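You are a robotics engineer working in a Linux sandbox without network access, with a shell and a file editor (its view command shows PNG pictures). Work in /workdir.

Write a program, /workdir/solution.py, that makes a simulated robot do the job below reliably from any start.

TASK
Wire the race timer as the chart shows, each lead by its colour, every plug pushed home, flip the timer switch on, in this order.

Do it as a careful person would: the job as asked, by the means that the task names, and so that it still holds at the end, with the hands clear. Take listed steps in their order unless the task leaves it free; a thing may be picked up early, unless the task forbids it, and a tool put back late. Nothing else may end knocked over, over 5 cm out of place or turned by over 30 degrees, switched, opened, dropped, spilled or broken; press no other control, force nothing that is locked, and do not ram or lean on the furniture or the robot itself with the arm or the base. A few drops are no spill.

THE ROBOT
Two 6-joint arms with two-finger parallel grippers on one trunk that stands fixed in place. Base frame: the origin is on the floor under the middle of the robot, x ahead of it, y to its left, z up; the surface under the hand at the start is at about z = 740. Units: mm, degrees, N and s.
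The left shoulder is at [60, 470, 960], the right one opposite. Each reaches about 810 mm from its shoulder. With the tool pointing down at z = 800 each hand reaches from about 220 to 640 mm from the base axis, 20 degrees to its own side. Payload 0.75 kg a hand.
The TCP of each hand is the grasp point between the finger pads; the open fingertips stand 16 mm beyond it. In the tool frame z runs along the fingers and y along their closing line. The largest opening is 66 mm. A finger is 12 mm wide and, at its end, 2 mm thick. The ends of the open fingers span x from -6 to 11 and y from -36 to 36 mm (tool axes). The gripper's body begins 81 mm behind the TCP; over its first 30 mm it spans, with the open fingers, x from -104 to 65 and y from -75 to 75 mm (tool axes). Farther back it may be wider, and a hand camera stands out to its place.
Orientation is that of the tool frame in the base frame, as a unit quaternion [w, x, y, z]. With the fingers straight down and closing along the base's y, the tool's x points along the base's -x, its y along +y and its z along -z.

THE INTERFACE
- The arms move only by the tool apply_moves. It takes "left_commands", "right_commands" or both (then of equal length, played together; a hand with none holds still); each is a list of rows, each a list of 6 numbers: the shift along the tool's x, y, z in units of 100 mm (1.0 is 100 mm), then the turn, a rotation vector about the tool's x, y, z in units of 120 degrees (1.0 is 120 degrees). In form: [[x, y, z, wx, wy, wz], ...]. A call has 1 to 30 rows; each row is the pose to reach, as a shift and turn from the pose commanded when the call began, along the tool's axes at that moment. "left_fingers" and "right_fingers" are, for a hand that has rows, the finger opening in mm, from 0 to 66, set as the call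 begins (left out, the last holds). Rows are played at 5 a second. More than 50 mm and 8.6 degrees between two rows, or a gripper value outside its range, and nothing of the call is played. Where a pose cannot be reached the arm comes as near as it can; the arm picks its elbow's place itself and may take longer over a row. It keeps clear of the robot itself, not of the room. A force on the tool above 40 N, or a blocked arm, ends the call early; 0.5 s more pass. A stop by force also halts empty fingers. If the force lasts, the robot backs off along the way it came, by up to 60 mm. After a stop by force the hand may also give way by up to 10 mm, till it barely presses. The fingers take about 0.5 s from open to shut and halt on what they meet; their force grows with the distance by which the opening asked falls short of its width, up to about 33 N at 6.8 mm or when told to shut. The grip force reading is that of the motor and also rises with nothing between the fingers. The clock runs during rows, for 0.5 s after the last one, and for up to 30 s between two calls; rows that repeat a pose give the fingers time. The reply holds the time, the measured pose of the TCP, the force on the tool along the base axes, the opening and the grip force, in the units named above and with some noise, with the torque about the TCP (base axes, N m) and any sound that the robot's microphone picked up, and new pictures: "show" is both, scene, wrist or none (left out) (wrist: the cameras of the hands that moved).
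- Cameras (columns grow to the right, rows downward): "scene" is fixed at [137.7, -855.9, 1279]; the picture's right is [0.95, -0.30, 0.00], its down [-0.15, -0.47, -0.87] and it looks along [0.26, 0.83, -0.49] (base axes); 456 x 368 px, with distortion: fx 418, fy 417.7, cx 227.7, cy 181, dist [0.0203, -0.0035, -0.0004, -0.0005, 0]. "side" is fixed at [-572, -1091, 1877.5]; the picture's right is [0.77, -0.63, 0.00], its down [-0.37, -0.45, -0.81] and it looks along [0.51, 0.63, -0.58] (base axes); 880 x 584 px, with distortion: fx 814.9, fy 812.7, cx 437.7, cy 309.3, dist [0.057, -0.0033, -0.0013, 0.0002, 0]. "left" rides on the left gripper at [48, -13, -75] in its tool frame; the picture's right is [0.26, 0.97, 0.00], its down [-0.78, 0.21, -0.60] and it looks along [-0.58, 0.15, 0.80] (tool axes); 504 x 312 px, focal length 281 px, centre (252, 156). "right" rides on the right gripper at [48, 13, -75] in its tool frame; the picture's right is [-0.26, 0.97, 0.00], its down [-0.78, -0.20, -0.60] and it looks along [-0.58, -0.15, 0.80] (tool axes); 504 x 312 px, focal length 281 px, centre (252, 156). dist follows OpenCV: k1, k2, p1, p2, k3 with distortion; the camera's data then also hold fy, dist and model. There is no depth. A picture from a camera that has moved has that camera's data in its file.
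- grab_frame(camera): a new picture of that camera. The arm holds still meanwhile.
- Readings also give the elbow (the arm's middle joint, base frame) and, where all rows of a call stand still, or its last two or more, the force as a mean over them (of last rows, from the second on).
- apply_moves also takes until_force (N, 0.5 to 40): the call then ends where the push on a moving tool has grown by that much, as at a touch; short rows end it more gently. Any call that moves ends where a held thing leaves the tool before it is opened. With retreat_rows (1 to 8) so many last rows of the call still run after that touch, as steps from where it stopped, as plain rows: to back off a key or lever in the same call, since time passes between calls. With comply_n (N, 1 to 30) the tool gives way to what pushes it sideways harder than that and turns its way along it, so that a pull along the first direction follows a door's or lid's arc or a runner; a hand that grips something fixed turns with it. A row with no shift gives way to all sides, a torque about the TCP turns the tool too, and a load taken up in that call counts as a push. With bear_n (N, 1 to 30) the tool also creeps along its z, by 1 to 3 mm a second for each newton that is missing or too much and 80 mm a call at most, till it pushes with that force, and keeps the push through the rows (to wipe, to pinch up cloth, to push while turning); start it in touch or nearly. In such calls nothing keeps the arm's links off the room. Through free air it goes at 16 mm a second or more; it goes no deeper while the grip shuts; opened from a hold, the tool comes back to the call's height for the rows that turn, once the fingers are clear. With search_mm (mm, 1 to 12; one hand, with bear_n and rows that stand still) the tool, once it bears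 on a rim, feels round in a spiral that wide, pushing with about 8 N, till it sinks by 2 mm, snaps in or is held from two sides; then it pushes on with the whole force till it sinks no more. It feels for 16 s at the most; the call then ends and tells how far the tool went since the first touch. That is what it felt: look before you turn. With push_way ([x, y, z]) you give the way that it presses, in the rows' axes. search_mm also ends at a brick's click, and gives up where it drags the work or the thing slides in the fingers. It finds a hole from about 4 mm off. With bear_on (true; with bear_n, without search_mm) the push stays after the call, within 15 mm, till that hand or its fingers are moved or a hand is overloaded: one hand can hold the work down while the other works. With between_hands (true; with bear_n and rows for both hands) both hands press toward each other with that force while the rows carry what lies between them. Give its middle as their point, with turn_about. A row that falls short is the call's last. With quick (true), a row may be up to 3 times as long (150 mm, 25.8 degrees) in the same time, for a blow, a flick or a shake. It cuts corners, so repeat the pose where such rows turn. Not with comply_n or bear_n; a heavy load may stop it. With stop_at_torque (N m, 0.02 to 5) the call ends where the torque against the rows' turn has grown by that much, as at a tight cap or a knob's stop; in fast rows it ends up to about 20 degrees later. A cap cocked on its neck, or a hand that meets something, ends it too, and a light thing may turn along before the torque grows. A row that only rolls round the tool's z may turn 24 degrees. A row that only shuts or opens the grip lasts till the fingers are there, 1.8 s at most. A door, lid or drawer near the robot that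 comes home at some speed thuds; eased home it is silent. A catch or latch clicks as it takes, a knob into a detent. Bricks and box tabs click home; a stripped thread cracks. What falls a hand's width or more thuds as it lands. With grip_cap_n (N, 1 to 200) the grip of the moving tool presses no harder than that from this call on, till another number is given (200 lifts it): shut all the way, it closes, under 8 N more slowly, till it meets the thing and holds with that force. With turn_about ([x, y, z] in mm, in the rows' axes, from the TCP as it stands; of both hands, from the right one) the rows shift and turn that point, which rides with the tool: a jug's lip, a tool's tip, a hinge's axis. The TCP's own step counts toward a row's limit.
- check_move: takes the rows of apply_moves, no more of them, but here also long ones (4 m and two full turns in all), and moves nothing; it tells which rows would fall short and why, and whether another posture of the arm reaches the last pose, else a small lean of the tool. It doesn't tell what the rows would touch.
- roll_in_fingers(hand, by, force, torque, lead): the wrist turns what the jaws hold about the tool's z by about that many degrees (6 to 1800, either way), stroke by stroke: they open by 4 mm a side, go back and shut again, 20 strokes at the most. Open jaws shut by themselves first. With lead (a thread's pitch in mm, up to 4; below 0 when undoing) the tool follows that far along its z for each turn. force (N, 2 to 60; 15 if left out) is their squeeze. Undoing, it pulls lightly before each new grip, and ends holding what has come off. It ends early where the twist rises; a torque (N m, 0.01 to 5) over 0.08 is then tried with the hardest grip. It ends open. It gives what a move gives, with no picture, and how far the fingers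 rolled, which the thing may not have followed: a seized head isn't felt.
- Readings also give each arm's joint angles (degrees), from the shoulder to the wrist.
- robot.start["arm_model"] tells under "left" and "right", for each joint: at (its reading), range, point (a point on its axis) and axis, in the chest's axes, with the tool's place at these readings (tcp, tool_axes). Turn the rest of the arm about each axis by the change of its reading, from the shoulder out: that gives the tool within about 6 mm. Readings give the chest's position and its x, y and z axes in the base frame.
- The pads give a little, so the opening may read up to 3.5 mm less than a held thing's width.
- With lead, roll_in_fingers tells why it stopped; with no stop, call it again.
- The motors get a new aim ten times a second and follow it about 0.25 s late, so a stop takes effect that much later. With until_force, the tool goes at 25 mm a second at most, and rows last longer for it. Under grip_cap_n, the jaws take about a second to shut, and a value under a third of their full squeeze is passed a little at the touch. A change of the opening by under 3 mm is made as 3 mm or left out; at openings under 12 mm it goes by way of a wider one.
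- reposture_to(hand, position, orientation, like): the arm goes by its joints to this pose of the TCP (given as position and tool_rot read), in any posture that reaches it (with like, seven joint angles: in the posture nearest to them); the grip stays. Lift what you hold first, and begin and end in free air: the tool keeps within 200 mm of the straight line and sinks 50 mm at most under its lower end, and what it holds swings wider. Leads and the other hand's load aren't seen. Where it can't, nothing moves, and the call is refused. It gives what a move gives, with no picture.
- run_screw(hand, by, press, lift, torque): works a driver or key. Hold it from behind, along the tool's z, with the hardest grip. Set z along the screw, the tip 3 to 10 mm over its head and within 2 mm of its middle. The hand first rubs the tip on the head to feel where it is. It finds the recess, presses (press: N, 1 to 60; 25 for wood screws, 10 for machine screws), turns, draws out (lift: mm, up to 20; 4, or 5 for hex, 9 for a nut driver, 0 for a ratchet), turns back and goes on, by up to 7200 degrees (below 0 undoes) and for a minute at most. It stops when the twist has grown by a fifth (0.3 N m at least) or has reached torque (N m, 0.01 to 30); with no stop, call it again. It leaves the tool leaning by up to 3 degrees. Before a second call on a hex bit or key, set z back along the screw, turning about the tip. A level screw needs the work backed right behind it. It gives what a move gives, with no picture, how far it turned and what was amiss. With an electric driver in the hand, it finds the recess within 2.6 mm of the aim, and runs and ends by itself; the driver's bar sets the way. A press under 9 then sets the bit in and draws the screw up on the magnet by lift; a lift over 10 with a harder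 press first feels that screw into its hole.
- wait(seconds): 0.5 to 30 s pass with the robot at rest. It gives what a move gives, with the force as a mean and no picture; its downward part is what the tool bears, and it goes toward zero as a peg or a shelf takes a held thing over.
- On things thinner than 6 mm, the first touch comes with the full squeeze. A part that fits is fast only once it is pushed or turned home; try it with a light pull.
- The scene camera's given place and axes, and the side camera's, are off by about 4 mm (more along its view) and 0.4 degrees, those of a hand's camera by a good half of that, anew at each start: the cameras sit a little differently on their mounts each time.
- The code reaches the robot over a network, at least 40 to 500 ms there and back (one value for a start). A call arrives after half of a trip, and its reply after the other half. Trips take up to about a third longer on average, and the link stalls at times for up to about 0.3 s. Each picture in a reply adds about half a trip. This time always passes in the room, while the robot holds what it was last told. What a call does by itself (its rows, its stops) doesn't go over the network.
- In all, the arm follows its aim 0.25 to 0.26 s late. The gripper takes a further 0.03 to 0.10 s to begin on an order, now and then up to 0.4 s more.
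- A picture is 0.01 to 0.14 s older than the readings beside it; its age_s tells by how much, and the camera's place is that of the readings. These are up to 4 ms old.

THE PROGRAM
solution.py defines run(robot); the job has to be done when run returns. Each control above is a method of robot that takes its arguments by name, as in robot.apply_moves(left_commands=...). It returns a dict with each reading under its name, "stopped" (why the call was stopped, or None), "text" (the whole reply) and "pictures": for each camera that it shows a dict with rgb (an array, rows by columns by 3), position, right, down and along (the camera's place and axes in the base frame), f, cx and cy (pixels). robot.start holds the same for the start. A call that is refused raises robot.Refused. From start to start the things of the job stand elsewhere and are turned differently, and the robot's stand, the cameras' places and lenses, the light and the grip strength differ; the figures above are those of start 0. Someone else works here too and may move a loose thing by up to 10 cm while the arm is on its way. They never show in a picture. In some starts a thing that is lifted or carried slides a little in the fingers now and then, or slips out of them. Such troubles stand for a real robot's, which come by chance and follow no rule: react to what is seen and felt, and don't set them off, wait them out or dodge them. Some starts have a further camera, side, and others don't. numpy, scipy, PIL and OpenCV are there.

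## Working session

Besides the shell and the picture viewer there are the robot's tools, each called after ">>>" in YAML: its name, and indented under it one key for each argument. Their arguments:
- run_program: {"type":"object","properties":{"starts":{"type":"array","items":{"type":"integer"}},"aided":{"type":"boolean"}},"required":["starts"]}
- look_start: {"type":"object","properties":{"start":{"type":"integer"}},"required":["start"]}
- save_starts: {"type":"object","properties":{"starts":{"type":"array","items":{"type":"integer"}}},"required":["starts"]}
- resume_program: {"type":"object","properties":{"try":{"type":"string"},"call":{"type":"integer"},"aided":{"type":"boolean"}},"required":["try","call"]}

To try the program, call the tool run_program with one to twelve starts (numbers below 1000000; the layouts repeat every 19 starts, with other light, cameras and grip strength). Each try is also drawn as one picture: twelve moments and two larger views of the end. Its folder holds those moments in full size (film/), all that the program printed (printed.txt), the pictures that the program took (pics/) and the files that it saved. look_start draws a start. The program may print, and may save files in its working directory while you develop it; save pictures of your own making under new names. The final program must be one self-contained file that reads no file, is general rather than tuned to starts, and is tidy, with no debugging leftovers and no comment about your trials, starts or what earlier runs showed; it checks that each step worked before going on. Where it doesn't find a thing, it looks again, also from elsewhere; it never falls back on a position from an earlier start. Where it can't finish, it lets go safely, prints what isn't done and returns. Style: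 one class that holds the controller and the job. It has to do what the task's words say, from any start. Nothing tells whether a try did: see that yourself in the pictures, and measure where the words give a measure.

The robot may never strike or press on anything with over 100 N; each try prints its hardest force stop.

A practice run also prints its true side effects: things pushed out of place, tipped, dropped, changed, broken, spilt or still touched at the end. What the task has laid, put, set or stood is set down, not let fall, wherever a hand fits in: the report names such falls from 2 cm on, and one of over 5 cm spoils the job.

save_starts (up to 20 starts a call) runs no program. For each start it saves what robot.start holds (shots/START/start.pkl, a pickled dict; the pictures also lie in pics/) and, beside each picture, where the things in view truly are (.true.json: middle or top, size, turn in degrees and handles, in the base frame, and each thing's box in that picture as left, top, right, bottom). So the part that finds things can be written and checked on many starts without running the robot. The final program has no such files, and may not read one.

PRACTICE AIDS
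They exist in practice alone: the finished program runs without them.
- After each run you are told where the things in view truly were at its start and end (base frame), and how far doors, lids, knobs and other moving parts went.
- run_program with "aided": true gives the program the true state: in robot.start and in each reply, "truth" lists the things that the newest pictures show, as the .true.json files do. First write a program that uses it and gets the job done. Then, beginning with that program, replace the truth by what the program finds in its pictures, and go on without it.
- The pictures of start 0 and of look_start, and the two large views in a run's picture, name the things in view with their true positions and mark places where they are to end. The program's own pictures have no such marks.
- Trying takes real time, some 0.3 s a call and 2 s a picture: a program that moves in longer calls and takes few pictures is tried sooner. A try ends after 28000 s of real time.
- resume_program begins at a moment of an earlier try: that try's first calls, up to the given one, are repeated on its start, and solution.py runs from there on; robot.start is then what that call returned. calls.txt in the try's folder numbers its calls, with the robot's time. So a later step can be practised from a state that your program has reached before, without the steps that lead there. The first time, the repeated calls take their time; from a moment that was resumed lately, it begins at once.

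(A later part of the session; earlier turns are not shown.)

```bash
cd /workdir; ls; ls parts runs | head -80; cat runs/040_start136/trace.txt | head -80; cat solution.py | head -80
```

```text
__pycache__
build.sh
core.py
final.sh
old
parts
pics
runs
shots
solution.py
start0
tmp
parts:
a_geo.py
b_see.py
c_plug.py
d_cord.py
e_ctl.py
f_plan.py
g_job.py

runs:
002_start0
003_start0
003_start1
003_start7
004_start0
005_start0
006_start0
007_start0
007_start5
008_start0
009_start0
010_start0
011_start0
012_start0
013_start0
014_start0
014_start1
014_start13
015_start21
015_start22
015_start24
015_start27
015_start30
015_start31
015_start37
016_start0
016_start21
016_start3
017_start0
017_start21
017_start3
017_start5
018_start3
019_start40
019_start41
019_start42
019_start43
019_start44
019_start46
019_start47
019_start48
019_start49
019_start50
020_start57
020_start58
020_start59
020_start60
020_start61
020_start62
020_start63
020_start64
020_start65
020_start66
021_start57
022_start0
023_start57
024_start57
025_start57
026_start57
027_start57
028_start76
028_start77
028_start78
028_start79
028_start80
028_start81
028_start82
028_start83
028_start84
028_start85
[604 #355 v-1]   pick grey right t 14 lean 0 ->  screen cost 1.2 q 0.87 crowd 0.0 [-186.   -46.2] -94
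[620 #363 v1] before [(array([-186.,  -45.,    8.]), 82), (array([-193.,  225.,    7.]), 87)]
[621 #364 v1]   #364 620.9 r aim-read [ 1.2  5.7 14.9] true [-185.2  -46.7   18.4] F [-0.6, 0.1, -3.7] w 33.5 g 0.1 
[623 #365 v1]   #365 623.3 r aim-read [ 0.5  5.  13.4] true [-184.5  -46.    19.9] F [2.6, 5.1, 0.1] w 17.8 g 0.9 
[625 #366 v1]   #366 624.7 r aim-read [-0.1  0.5 -2.5] true [-182.4  -41.1   17.9] F [-3.7, -5.6, 2.7] w 18.1 g 1.9 
[626 #367 v1]   #367 626.1 r aim-read [-0.9  0.1 -0.3] true [-181.   -40.1   21.5] F [-2.6, -6.6, 1.0] w 17.8 g 3.5 
[626 #368 v1] after [(array([-182.,  -40.,   11.]), 87), (array([-194.,  229.,    7.]), 87)]
[627 #369 v1]   #369 627.4 r aim-read [-1.4 -0.1  0. ] true [-180.5  -39.9   21.2] F [-1.8, -4.5, 0.9] w 16.7 g 32.8 
[629 #370 v1]   #370 629.2 r aim-read [ 0.5  3.8 14.6] true [-180.5  -39.9   78.8] F [0.4, 1.3, -3.0] w 16.7 g 33.1 
[629 #371 v2]   held w 16.7 fit 1.00 0.81 0.93 Fz 0 grip [-0.1 -3.9 -0.7] truth (array([-181.,  -39.,   68.]), -179.0, 88)
[629 #372 v2] end [(array([-181.,  -39.,   68.]), 88), (array([-192.,  222.,    7.]), 87)]
[629 #373 v2] END [('black', array([182., 542.])), ('black', array([-30., 371.])), ('grey', array([-181.,  -39.])), ('grey', array([-192.,  222.])), ('yellow', array([-211., -527.])), ('yellow', array([ 184., -528.]))]
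import sys; sys.path.insert(0,'/workdir/tmp')
from devjob import *
def run(robot):
    j=Dev(robot,'/workdir/runs/039_start136/s11.pkl')
    m=j.move; fl=j.flatten
    def flatten(hand):
        j.talk=True; j.log('before',[(p,t) for c,p,h,t in j.snap() if c=='grey']); fl(hand); j.log('after',[(p,t) for c,p,h,t in j.snap() if c=='grey'])
    j.flatten=flatten
    try:
        m=next(x for x in [RaceTimerJob.next_move(j)]); j.pick(m); j.log('end',[(p,t) for c,p,h,t in j.snap() if c=='grey'])
    finally: j.save()
```

```bash
cd /workdir; wc -l parts/*; cat parts/e_ctl.py parts/g_job.py
```

```text
   205 parts/a_geo.py
   341 parts/b_see.py
   227 parts/c_plug.py
   171 parts/d_cord.py
   360 parts/e_ctl.py
   289 parts/f_plan.py
   426 parts/g_job.py
  2019 total


# ---------------------------------------------------------------- the controller and the job

# What is unknown about an arm, with its spread: joint offsets, sag under load, play,
# a fixed offset at the tool, and a remainder that holds only near the present posture.
ARM_SPREADS = np.r_[[1.0, 1.0, 1.0, 2.5, 2.5, 3.0], [0.0, 0.1, 0.25, 1.0, 1.0, 0.0],
                    [0.0, 0.2, 0.2, 0.4, 0.4, 0.0], [2.0, 2.0, 2.0, 0.5, 0.5, 0.5],
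                    [1.5, 1.5, 1.5, 0.3, 0.3, 0.3]]
BASE_SPREADS = np.array([25.0, 25.0, 3.0, 3.0])
ARM_SLOTS = {"left": slice(4, 34), "right": slice(34, 64)}
# The shares of a run-up's length that are still to go, row by row.
RUN_UP = (1, 1, 0.8, 0.6, 0.45, 0.3, 0.2, 0.1, 0.04, 0, 0)
# How far each joint moves in a run-up at the least, so that its friction is overcome.
LEAST_RUN = np.array([1.6, 1.5, 2.0, 1.5, 1.5, 0.0])
UP, INWARD = np.array([0.0, 0.0, 1.0]), np.array([1.0, 0.0, 0.0])
# From where the left hand looks at the boxes, as x, y, z, heading and tilt; the right does so in mirror image.
BEARING_STATIONS = ((-130, 40, 150, -10, 20), (-110, 100, 130, -50, 20), (-110, 230, 130, 0, 30),
                    (-130, 180, 140, 35, 20), (-170, 80, 140, -10, 20), (-150, 10, 120, -15, 25),
                    (-160, 150, 150, -30, 15), (-140, 250, 130, -20, 25))
# From where it looks down at the table, as y.
TABLE_STATIONS = (470, 350, 230, 110, 0)
# Places at which it looks for a plug that is not where it should be.
SEARCH_PLACES = np.array([*itertools.product((-100, -215), range(-480, 481, 160)),
                          *itertools.product((20, 140), (-490, 490))], float)
# The tilts and sideways leans of the fingers on a plug, and the turns and upward pitches of a hoisted plug.
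TILTS, LEANS = np.array([8, 14, 20, 28, 36]), np.array([0, -10, 10, -18, 18])
HOLDS = np.array([hold_pose(tilt) for tilt in TILTS])
SWINGS = np.array(list(itertools.product((0, -20, 20, -45, 45, -70, 70, -100, 100, -130, 130), (0, 15, 30, 45))))
# The quality from which a sighting of a plug is trusted.
SURE = 0.8
# How far out a plug may be measured to stand before it is pushed again, and to count as home after that.
SNUG, HOME = 1.6, 2.5
MOST_MOVES, MOST_FAILURES, MOST_LAYINGS = 36, 12, 5
# The limits of the grip in N: one under which the fingers slide on a plug, and none.
LIGHT_SQUEEZE, FULL_SQUEEZE = 2.0, 200.0
# The forces of a push in N, and the turns through which the plug is rocked under each of them.
PUSH_FORCES = (10, 14, 18, 21, 24)
ROCKING = 2.5 * np.array([(0, math.sin(phase), math.cos(phase)) for phase in np.arange(9) * np.pi / 4]
                         + [(0, 0, 0)] * 2)
# How far beside and above its socket's middle a plug is aimed, try by try.
AIMS = np.array([(0, 0), (0, -1.8), (0, 0), (0, 1.8), (0, -1.8), (0, 0), (1.8, 0), (-1.8, 0), (0, 1.8)]) - (0, 0.4)


class RaceTimerJob:
    """Keeps track of where the hands truly are, moves them, and does the job."""

    def __init__(self, robot):
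        self.robot = robot
        self.reply = robot.start
        self.shoulders = {hand: np.add(robot.start["arm_model"][hand]["point"][1], self.reply["chest position"])
                          for hand in HANDS}
        self.base = np.eye(4)
        self.errors = np.zeros(64)
        self.covariance = np.diag(np.r_[BASE_SPREADS, ARM_SPREADS, ARM_SPREADS] ** 2) + 1e-8 * np.eye(64)
        self.given_mounts = {hand: inverse(self.reading(hand)) @ make_view(self.reply["pictures"][hand])["pose"]
                             for hand in HANDS}
        self.mounts = dict(self.given_mounts)
        self.aims = {hand: self.reading(hand) for hand in HANDS}
        self.runs = {}
        self.hand = "left"
        self.filled = set()
        self.gaps = dict.fromkeys(SOCKETS, np.inf)
        self.misses = dict.fromkeys(SOCKETS, 0)
        self.loose = []
        self.cords = {}
        self.ends = {}
        self.searched = set()
        self.cut = {}
        self.moved_at = dict.fromkeys(PLUGS, 0.0)
        self.layings = dict.fromkeys(PLUGS, 0)
        self.failures = []
        self.tipping = 1.0
        self.switched = False
        self.held = None
        self.refuge = None
        self.grip = np.eye(4)

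    # ------------------------------------------------------------ where the hands are

    def reading(self, hand):
        w, x, y, z = self.reply[hand + "_tool_rot"]
        return pose(self.reply[hand + "_position"], Rotation.from_quat([x, y, z, w]).as_matrix())

    def angles(self, hand, reading=None):
        return backward(self.shoulders[hand], self.reading(hand) if reading is None else reading)

    def opening(self, hand):
        return self.reply[hand + "_gripper_width"]

    def base_pose(self):
        return heading_pose(self.errors[:3], self.errors[3]) @ self.base

    def in_base(self, vector):
        return self.base_pose()[:3, :3].T @ vector

    def true_tool(self, hand, reading):
        """Where the tool truly is for a reading, and how that depends on the estimated errors."""
        offsets, sag, play, at_tool, remainder = self.errors[ARM_SLOTS[hand]].reshape(5, 6)
        angles = self.angles(hand, reading)
        loads = joint_loads(*forward(self.shoulders[hand], angles))
        leaning = np.tanh(loads / 0.03)
        bent, points, axes = forward(self.shoulders[hand], angles + offsets + sag * loads + play * leaning)
        base = self.base_pose()
        tool = nudge(base @ bent @ nudge(np.eye(4), at_tool), remainder)
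        joints = lever(axes @ base[:3, :3].T, tool[:3, 3] - place(base, points))
        jacobian = np.zeros((6, 64))
        jacobian[:3, :3] = np.eye(3)
        jacobian[:, 3:4] = lever([UP], [tool[:3, 3] - self.errors[:3]])
        jacobian[:, ARM_SLOTS[hand]] = np.hstack([joints, joints * loads, joints * leaning,
                                                  np.kron(np.eye(2), tool[:3, :3]), np.eye(6)])
        return tool, jacobian

    def tool(self, hand):
        return self.true_tool(hand, self.reading(hand))[0]

    def rough_angles(self, hand, target):
        """About the joint readings at which the tool truly is at target."""
        offsets, sag, play = self.errors[ARM_SLOTS[hand]].reshape(5, 6)[:3]
        angles = self.angles(hand, inverse(self.base_pose()) @ target)
        loads = joint_loads(*forward(self.shoulders[hand], angles))
        return angles - offsets - sag * loads - play * np.tanh(loads / 0.03)

    def solve(self, hand, target):
        """The reading at which the tool truly is at target."""
        goal = target
        for _ in range(3):
            reading = forward(self.shoulders[hand], self.rough_angles(hand, goal))[0]
            miss = offset(self.true_tool(hand, reading)[0], target)
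            goal = nudge(goal, miss)
        return reading

    def learn(self, jacobian, step, information):
        """Take in a measured step from the expected pose, with the information it carries."""
        spread = self.covariance @ jacobian.T
        gain = spread @ np.linalg.solve(information @ jacobian @ spread + np.eye(len(step)), information)
        self.errors = self.errors + gain @ step
        self.covariance = self.covariance - gain @ spread.T
        self.covariance = (self.covariance + self.covariance.T) / 2

    def take(self, hand, reply):
        """Make a reply the present state; what was learnt of a posture fades as the arm leaves it."""
        before = self.angles(hand)
        self.reply = reply
        kept = np.exp(-(0.3 + np.linalg.norm(self.angles(hand) - before)) / 150.0)
        slots = np.arange(ARM_SLOTS[hand].stop - 6, ARM_SLOTS[hand].stop)
        self.errors[slots] *= kept
        self.covariance[slots] *= kept
        self.covariance[:, slots] *= kept
        self.covariance[slots, slots] += (1 - kept ** 2) * ARM_SPREADS[-6:] ** 2

    # ------------------------------------------------------------ looking

    def view(self, hand, margin=10):
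        """A picture from a hand at rest, posed where that hand is believed to be."""
        view = make_view(self.robot.grab_frame(camera=hand)["pictures"][hand])
        view["hand"], view["reading"] = hand, view["pose"] @ inverse(self.given_mounts[hand])
        shift = (inverse(self.given_mounts[hand]) @ self.mounts[hand])[:3, 3]
        view["hidden"] = finger_mask(hand, self.opening(hand), view["hidden"].shape, margin, shift)
        self.pose_view(view)
        return view

    def pose_view(self, view):
        """Set a view's pose by the present estimate; gives its dependence on the errors."""
        tool, jacobian = self.true_tool(view["hand"], view["reading"])
        view["tool"], view["pose"] = tool, tool @ self.mounts[view["hand"]]
        jacobian[:3] += np.radians(np.cross(jacobian[3:].T, view["pose"][:3, 3] - tool[:3, 3]).T)
        return jacobian

    def take_bearings(self, view, guesses=None, least_holes=0):
        """Correct the estimate by the boxes in a view. Gives the sockets seen, or None if nothing fits."""
        jacobian = self.pose_view(view)
        noise = np.diag([0.15, 0.15, 0.15, 0.05, 0.05, 0.05]) ** 2
        covariance = jacobian @ self.covariance @ jacobian.T + noise
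        reaches = (7, 5, 3, 2, 2) if guesses else (5, 3, 2, 2)
        empty = [name for name in SOCKETS if name not in self.filled]
        fits = [fit_boxes(view, guess, covariance, reaches, empty) for guess in guesses or [np.zeros(6)]]
        step, gained, fitting, sought, holes = max(fits, key=lambda fit: fit[2] / max(1, fit[3]) + 0.06 * len(fit[4]))
        least_fitting = 0.6 * sought if guesses else 0.3 * sought if holes else max(25, 0.5 * sought)
        if len(holes) < least_holes or fitting < least_fitting:
            return None
        gained = gained + 1e-6 * np.eye(6)
        measured = step + np.linalg.solve(gained, np.linalg.solve(covariance, step))
        self.learn(jacobian, measured, np.linalg.inv(np.linalg.inv(gained) + noise))
        self.pose_view(view)
        return holes

    # ------------------------------------------------------------ moving

    def play(self, hand, aims, fingers=None, squeeze=FULL_SQUEEZE):
        """Play aims (commanded poses in the base frame) as rows. Gives whether all were played."""
        rows = [self.aims[hand]]
        for aim in aims:
            step = offset(rows[-1], aim)
            count = 1 + int(max(np.linalg.norm(step[:3]) / 45.0, np.linalg.norm(step[3:]) / 8.0))
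            rows += [nudge(rows[-1], step * (index + 1) / count) for index in range(count)]
        del rows[0]
        while rows:
            steps = [offset(np.eye(4), inverse(self.aims[hand]) @ row) for row in rows[:30]]
            order = {hand + "_commands": (np.array(steps) / (100, 100, 100, 120, 120, 120)).tolist()}
            if fingers is not None:
                order.update({hand + "_fingers": float(fingers), "grip_cap_n": squeeze})
            self.take(hand, self.robot.apply_moves(**order))
            if self.reply["stopped"]:
                self.aims[hand] = self.reading(hand)
                return False
            short = re.search(r"out of reach.*?row (\d+)", self.reply["text"])
            played = int(short.group(1)) if short else len(steps)
            self.aims[hand] = self.renewed_aim(hand) if short else rows[played - 1]
            del rows[:played]
        return True

    def renewed_aim(self, hand):
        """A row that falls short leaves the commanded pose unknown: command the one that holds the tool here."""
        aim = self.neutral_aim(hand, self.reading(hand))
        x, y, z, w = Rotation.from_matrix(aim[:3, :3]).as_quat().tolist()
        with contextlib.suppress(self.robot.Refused):
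            self.take(hand, self.robot.reposture_to(hand=hand, position=aim[:3, 3].tolist(), orientation=[w, x, y, z],
                                                    like=self.reply[hand + "_joint angles"]))
        return aim

    def line(self, hand, start, end, pace):
        """Aims that take the tool along a straight line while the wrist's joints turn evenly."""
        first, last = self.angles(hand, start), self.angles(hand, end)
        count = 1 + int(max(np.linalg.norm(end[:3, 3] - start[:3, 3]) / pace, np.abs(last - first).max() / 7.0))
        aims = []
        for share in np.arange(1, count) / count:
            axes = forward(self.shoulders[hand], first + share * (last - first))[0][:3, :3]
            angles = self.angles(hand, pose(start[:3, 3] + share * (end[:3, 3] - start[:3, 3]), axes))
            angles[1:3] = np.clip(angles[1:3], JOINT_RANGES[1:3, 0] + 2, JOINT_RANGES[1:3, 1] - 2)
            aims.append(forward(self.shoulders[hand], angles)[0])
        return aims + [end]

    def follow(self, hand, readings, fingers=None):
        """Take the tool through readings, leading each joint by what its friction makes it trail."""
        shoulder, before, aims = self.shoulders[hand], self.angles(hand), []
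        lag = self.angles(hand, self.aims[hand]) - before
        for angles in [self.angles(hand, reading) for reading in readings]:
            lag = np.clip(lag + 1.5 * (angles - before), *lag_band(shoulder, angles))
            aims.append(forward(shoulder, angles + lag)[0])
            before = angles
        if not self.play(hand, aims + aims[-1:], fingers):
            raise RuntimeError("the %s arm was stopped on its way" % hand)

    def shift(self, hand, step, pace=12.0):
        """Move the tool straight by a step."""
        end = shifted(self.reading(hand), *self.in_base(step))
        self.follow(hand, self.line(hand, self.reading(hand), end, pace))

    def neutral_aim(self, hand, reading):
        """The aim for a reading when friction pulls neither way."""
        angles = self.angles(hand, reading)
        return forward(self.shoulders[hand], angles + np.mean(lag_band(self.shoulders[hand], angles), 0))[0]

    def relax(self, hand):
        """Stay, but stop pressing on anything."""
        self.play(hand, [self.neutral_aim(hand, self.reading(hand))] * 2)

    def set_fingers(self, hand, opening, squeeze=FULL_SQUEEZE):
        return self.play(hand, [self.aims[hand]] * 3, opening, squeeze)

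    def plugged_blocks(self):
        return [socket_place(name) + np.array([(-38, -9, -8), (0, 9, 8)]) for name in self.filled]

    def clearance(self, tool, opening):
        return np.minimum(hand_clearance(list(OBSTACLES) + self.plugged_blocks(), tool, opening),
                          hand_clearance(BASE_PLATE, inverse(self.base_pose()) @ tool, opening))

    def travel(self, hand, stops, height, pace=35.0, fingers=None):
        """Take the tool through true poses, between them at no less than a height and clear of the boxes."""
        opening = max(self.opening(hand), fingers or 0)
        stops = [self.tool(hand)] + list(stops)
        room = min(12.0, min(self.clearance(stop, opening) for stop in stops) - 3.0)
< truncated lines 282-487 >
...the wrist falls a little short."""
        tools, roll = [], self.angles(hand)[5]
        for plug in plugs:
            wanted = self.rough_angles(hand, plug @ inverse(self.grip))[5]
            onward = roll + wrap(wanted - roll)
            roll = np.clip(onward, -170, 170) if abs(onward) < 200 else wanted
            tools.append(plug @ inverse(self.grip) @ pose(axes=about(2, roll - wanted)))
        self.travel(hand, tools, min(tool[2, 3] for tool in tools), 22)

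    def held_plug(self, hand):
        return self.tool(hand) @ self.grip

    def disturb(self, cord):
        """Note that the held lead comes to lie so. It, and any lead that it touches, has to be looked at again."""
        self.cords[self.held], self.moved_at[self.held] = cord, self.reply["clock"]
        for colour, other in self.cords.items():
            if distance_from(resample(other, 60), cord).min() < 20:
                self.forget(colour)

    def hoist(self, hand, cord):
        """Peel the held lead off the table until it hangs free."""
        start, shares = way_out(spot_of(self.held_plug(hand))), np.array([0.5, 0.25, 0, -0.25])
        points = np.c_[start[:2] + np.outer(shares, cord[-1] - start[:2]), np.full(4, hoist_height(self.held))]
        top, _ = self.aloft(hand, self.grip, points, start[2], 6 * (0.5 - shares))
        self.carry(hand, [spot_pose(start, CARRY_HEIGHT + 30), top])

    def lay(self, hand, lane):
        """Let the hanging lead come to rest over the far end of a lane, then let it down along that."""
        plugs, _ = self.laying(hand, self.grip, self.held, lane)
        self.refuge = lane
        self.layings[self.held] += 1
        self.carry(hand, plugs[:1])
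        self.take(hand, self.robot.wait(seconds=2.0))
        self.carry(hand, plugs[1:])

    def put_down(self, hand, spot):
        self.carry(hand, [spot_pose(spot, CARRY_HEIGHT - 15)])
        self.run_up(hand, shifted(spot_pose(spot) @ inverse(self.grip), z=-2), -UP, 35, free=False)
        self.relax(hand)
        colour, self.held = self.held, None
        self.set_fingers(hand, PLUGS[colour][0] + 13)
        self.shift(hand, 60 * UP, 15)

    # ------------------------------------------------------------ plugging in

    def tip(self, hand):
        return place(self.held_plug(hand), tip_of(self.held))

    def bring_tip(self, hand, tip, free):
        self.run_up(hand, plug_at(self.held, tip) @ inverse(self.grip), INWARD, 22, free=free)

    def sight_socket(self, hand, socket):
        """Measure the held plug and its socket in one picture. Gives whether each of them was seen."""
        view = self.view(hand, 1)
        return self.measure_grip(view), socket in (self.take_bearings(view) or ())

    def line_up(self, hand, socket):
        """Bring the plug to rest a little way before its socket."""
        before, misses = socket_place(socket) - 16 * INWARD, 0
        for _ in range(4):
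            self.bring_tip(hand, before, True)
            plug_seen, socket_seen = self.sight_socket(hand, socket)
            misses = 0 if plug_seen else misses + 1
            if misses == 2 or self.opening(hand) < 8 or not self.sits_well(socket):
                raise RuntimeError("the %s plug has slipped in the fingers" % self.held)
            if plug_seen and socket_seen and np.linalg.norm(self.tip(hand) - before) < 4:
                return

    def feel_face(self, hand, socket):
        """Touch the box below the socket, as one camera does not tell well how far off it is.

        Gives where the tip is believed to be when it is truly at the socket's mouth.
        """
        hole = socket_place(socket)
        for depth in (6, 12):
            self.bring_tip(hand, hole + (depth, 0, -5 - HOLES[self.held][1]), False)
            felt, sight = self.tip(hand)[0], hole - (self.tool(hand) @ self.mounts[hand])[:3, 3]
            if felt < depth - 2.5:
                self.shift(hand, -12 * INWARD)
                return hole + felt * sight / sight[0]
        raise RuntimeError("the plug did not touch the box below the %s socket" % socket)

    def push(self, hand, mouth):
        """Push the plug on with a growing force. Gives whether its pin went in, and whether it snapped home.

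        The joints' friction takes up much of a steady push, so the plug is rocked about its tip meanwhile.
        """
        point, lift = place(self.grip, tip_of(self.held)), 0.0
        for force in PUSH_FORCES:
            plug = plug_at(self.held, mouth + (self.tip(hand)[0] - mouth[0]) * INWARD)
            level = self.neutral_aim(hand, self.solve(hand, plug @ inverse(self.grip)))
            pivot = pose(place(level, point))
            rocked = [pivot @ pose(axes=turn(self.in_base(vector))) @ inverse(pivot) @ level for vector in ROCKING]
            moved = self.play(hand, [self.loaded(hand, aim, point, (force, 0, lift)) for aim in rocked])
            depth, sunk = self.tip(hand)[0] - mouth[0], mouth[2] - self.held_plug(hand)[2, 3]
            snapped, entered = "snap" in self.reply["text"], depth > 3.2
            slipping = abs(sunk) > 5 or depth > PLUGS[self.held][1] + 3
            if snapped or slipping or not moved or (force > PUSH_FORCES[0] and not entered):
                break
            lift += sunk
        self.relax(hand)
        return entered, snapped

    def release_at(self, hand, socket):
        colour, self.held = self.held, None
        self.set_fingers(hand, PLUGS[colour][0] + 12)
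        self.shift(hand, (-15, 0, 45))
        self.filled.add(socket)

    def back_off(self, hand):
        """Draw the plug back from its socket, unless that holds it fast. Gives whether it came."""
        start = self.tip(hand)[0]
        self.shift(hand, -14 * INWARD, 6)
        if self.tip(hand)[0] > start - 5:
            self.relax(hand)
            return False
        self.shift(hand, -14 * INWARD)
        return True

    def insert(self, hand, socket):
        """Put the held plug into its socket and push it home. A miss turns it in the fingers, and a jam more so."""
        colour = self.held
        for _ in range(2):
            self.line_up(hand, socket)
            aimed = self.feel_face(hand, socket) + np.r_[0, AIMS[self.misses[socket] % len(AIMS)]]
            self.line_up(hand, socket)
            self.bring_tip(hand, aimed + (3, 0.6 * SIDE[hand], 0), False)
            point, aim = place(self.grip, tip_of(colour)), self.holding_aim(hand, INWARD)
            self.play(hand, [self.loaded(hand, aim, point, force * INWARD) for force in (3, 6, 8, 8)])
            entered, snapped = self.push(hand, aimed)
            if snapped or not self.back_off(hand):
                self.release_at(hand, socket)
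                if snapped:
                    self.gaps[socket] = 0.0
                else:
                    self.secure(socket)
                return
            self.misses[socket] += 1
            if entered:
                break
        raise RuntimeError("the %s plug did not go home in the %s socket" % (colour, socket))

    def advance(self, move):
        """Make one move with a lead."""
        hand, lane, socket = move["hand"], move["lane"], move["socket"]
        cord = next(cord for plug, cord in self.loose_ends(move["plug"]["colour"]) if plug is move["plug"])
        self.pick(move)
        if socket and not self.sits_well(socket):
            raise RuntimeError("the %s plug sits too far forward or back in the fingers" % self.held)
        self.disturb(cord)
        if lane is not None:
            self.hoist(hand, cord)
            self.disturb(move["cord"])
            self.lay(hand, lane)
        if socket:
            self.disturb(drawn_cord(move["cord"], socket))
            self.carry(hand, spot_pose(plugging_path(self.refuge, socket), CARRY_HEIGHT))
            if len(self.empty_sockets(self.held)) == 2:
                self.refuge = retreat_spot(self.held)
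            self.insert(hand, socket)
        else:
            self.put_down(hand, move.get("spot", lane))

    def let_go(self):
        """After a setback, put back what is held and bring the hand up."""
        hand = self.hand
        with contextlib.suppress(RuntimeError, self.robot.Refused):
            self.relax(hand)
            if self.held and self.opening(hand) > 8:
                self.carry(hand, [spot_pose(way_out(spot_of(self.held_plug(hand))), CARRY_HEIGHT)])
                self.put_down(hand, way_out(self.refuge))
        self.held = None
        with contextlib.suppress(RuntimeError, self.robot.Refused):
            self.relax(hand)
            self.set_fingers(hand, np.clip(self.opening(hand), 28, 66))
            self.shift(hand, max(0, 90 - self.tool(hand)[2, 3]) * UP, 15)

    def attempt(self, step, *details):
        """Take a step of the job. Gives whether it went without a setback."""
        try:
            step(*details)
        except (RuntimeError, ValueError, self.robot.Refused) as setback:
            print("Setback:", setback)
            self.let_go()
            return False
        return True

    def wire(self):
        """Make moves until every socket is filled, or nothing is left to try."""
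        for _ in range(MOST_MOVES):
            if not self.waiting() or len(self.failures) >= MOST_FAILURES:
                return
            for colour in self.waiting():
                self.attempt(self.find, colour)
            move = self.next_move()
            if move is None:
                self.searched.clear()
                return
            if not self.attempt(self.advance, move):
                self.failures.append(move)
            self.forget(move["plug"]["colour"])

    # ------------------------------------------------------------ checking, and the switch

    def easiest_push(self, socket):
        """The hand and the tilt that suit a socket best."""
        return min((cost + 2 * (hand != self.hand), hand, tilt) for hand in HANDS
                   for tilt, cost in zip(TILTS, self.pushes(hand, socket)))[1:]

    def standing_out(self, socket):
        """How far the plug of a socket is from home: infinite if the socket is empty."""
        colour, (hand, tilt) = SOCKETS[socket][1], self.easiest_push(socket)
        home = home_pose(socket)
        self.use(hand)
        for back, rise in ((25, 50), (10, 60), (45, 45)):
            self.travel(hand, [shifted(home @ hold_pose(min(tilt, 20)), x=-back, z=rise)], 95, fingers=50)
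            view = self.view(hand, 3)
            self.take_bearings(view)
            plug, fitting = measure_plug(view, colour, shifted(home, x=-2), SEATED_SPREADS)
            if fitting > 0.55:
                return abs(home[0, 3] - plug[0, 3]) + body_half(colour)[1] * abs(plug[1, 0])
            if find_hole(view, view["pose"], socket, 2) is not None:
                return np.inf
        return HOME

    def reseat(self, socket, gap):
        """Take hold of a plug that stands out of its socket, and push it home. Gives how far out it is then."""
        colour, (hand, tilt) = SOCKETS[socket][1], self.easiest_push(socket)
        tool = plug_at(colour, socket_place(socket) + (PLUGS[colour][1] - gap) * INWARD) @ hold_pose(tilt)
        self.run_up(hand, shifted(tool, z=25), -UP, 30, fingers=PLUGS[colour][0] + 13)
        self.run_up(hand, tool, -UP, 30, free=False)
        self.set_fingers(hand, 0)
        self.held, self.grip, there = colour, inverse(hold_pose(tilt)), self.opening(hand) > 8
        if there:
            self.push(hand, self.tip(hand) * (0, 1, 1))
        self.release_at(hand, socket)
        return self.standing_out(socket) if there else np.inf

    def secure(self, socket):
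        """Look at a socket's plug and push it home if in doubt; if it is gone, the socket is empty again."""
        self.filled.add(socket)
        gap = self.standing_out(socket)
        for allowed in (SNUG, HOME):
            if allowed < gap < np.inf:
                gap = self.reseat(socket, gap)
        self.gaps[socket] = gap
        if gap == np.inf:
            self.filled.remove(socket)
            self.forget(SOCKETS[socket][1])

    def inspect(self):
        for socket in sorted(SOCKETS, key=lambda name: -SIDE[self.hand] * SOCKETS[name][0]):
            self.attempt(self.secure, socket)

    def unwired(self):
        return [name for name in SOCKETS if self.gaps[name] > HOME]

    def look_at_switch(self, hand):
        for x, y, z, tilt in ((-60, 0, 125, 25), (-40, 15, 140, 30), (-90, -15, 130, 20)):
            self.travel(hand, [tool_pose((x, SWITCH_ON + y, z), 0, tilt)], 120, fingers=66)
            view = self.view(hand, 3)
            knob = find_knob(view) if self.take_bearings(view) is not None else None
            if knob is not None:
                return knob
        raise RuntimeError("the switch is not in sight")

    def switch_on(self):
        """Set the open fingers down round the switch's knob and slide it over with one of them."""
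        options = []
        for hand, heading, tilt in itertools.product(HANDS, (0, 10, 20), (20, 28, 36, 44, 52)):
            tool = tool_pose((0, 0, 0), -SIDE[hand] * heading, tilt)
            tool[:3, 3] = (SWITCH_X - 2, SWITCH_ON, SWITCH_HEIGHT) - place(tool, (TIP_REAR, 0, TIP_DEPTH))
            options.append((self.strain(hand, shifted(tool, y=15, z=25), 32) + heading / 15 + tilt / 30, hand, tool))
        _, hand, tool = min(options, key=lambda option: option[0])
        self.use(hand)
        knob = self.look_at_switch(hand)
        for most in (8, 12, 16, 16):
            if knob < SWITCH_ON + 2:
                break
            self.travel(hand, [shifted(tool, y=knob - SWITCH_ON, z=45)], 125)
            self.run_up(hand, shifted(tool, y=knob - SWITCH_ON, z=25), -UP, 25, fingers=32)
            self.run_up(hand, shifted(tool, y=knob - SWITCH_ON), -UP, 25, free=False)
            self.shift(hand, (0, SWITCH_ON - knob - 10, 0), 5)
            aim = self.aims[hand]
            for force in range(2, most + 1, 2):
                self.play(hand, [self.loaded(hand, aim, (0, 0, 10), (0, -force, 0))] * 2)
                if self.tool(hand)[1, 3] < tool[1, 3] - 17:
                    break
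            self.relax(hand)
            self.shift(hand, (0, 7, 0))
            self.shift(hand, 45 * UP)
            knob = self.look_at_switch(hand)
        self.switched = knob < SWITCH_ON + 2

    def do_job(self):
        if self.attempt(self.calibrate):
            for _ in range(3):
                self.attempt(self.wire)
                self.inspect()
                if not self.unwired():
                    break
        for _ in range(3):
            if not self.unwired() and not self.switched:
                self.attempt(self.switch_on)
        self.attempt(self.park, self.hand)
        undone = ["plug home in the %s socket" % name for name in self.unwired()]
        undone += [] if self.switched else ["switch on"]
        print("Not done: " + ", ".join(undone) if undone else "All leads are plugged in and the timer is on.")
```

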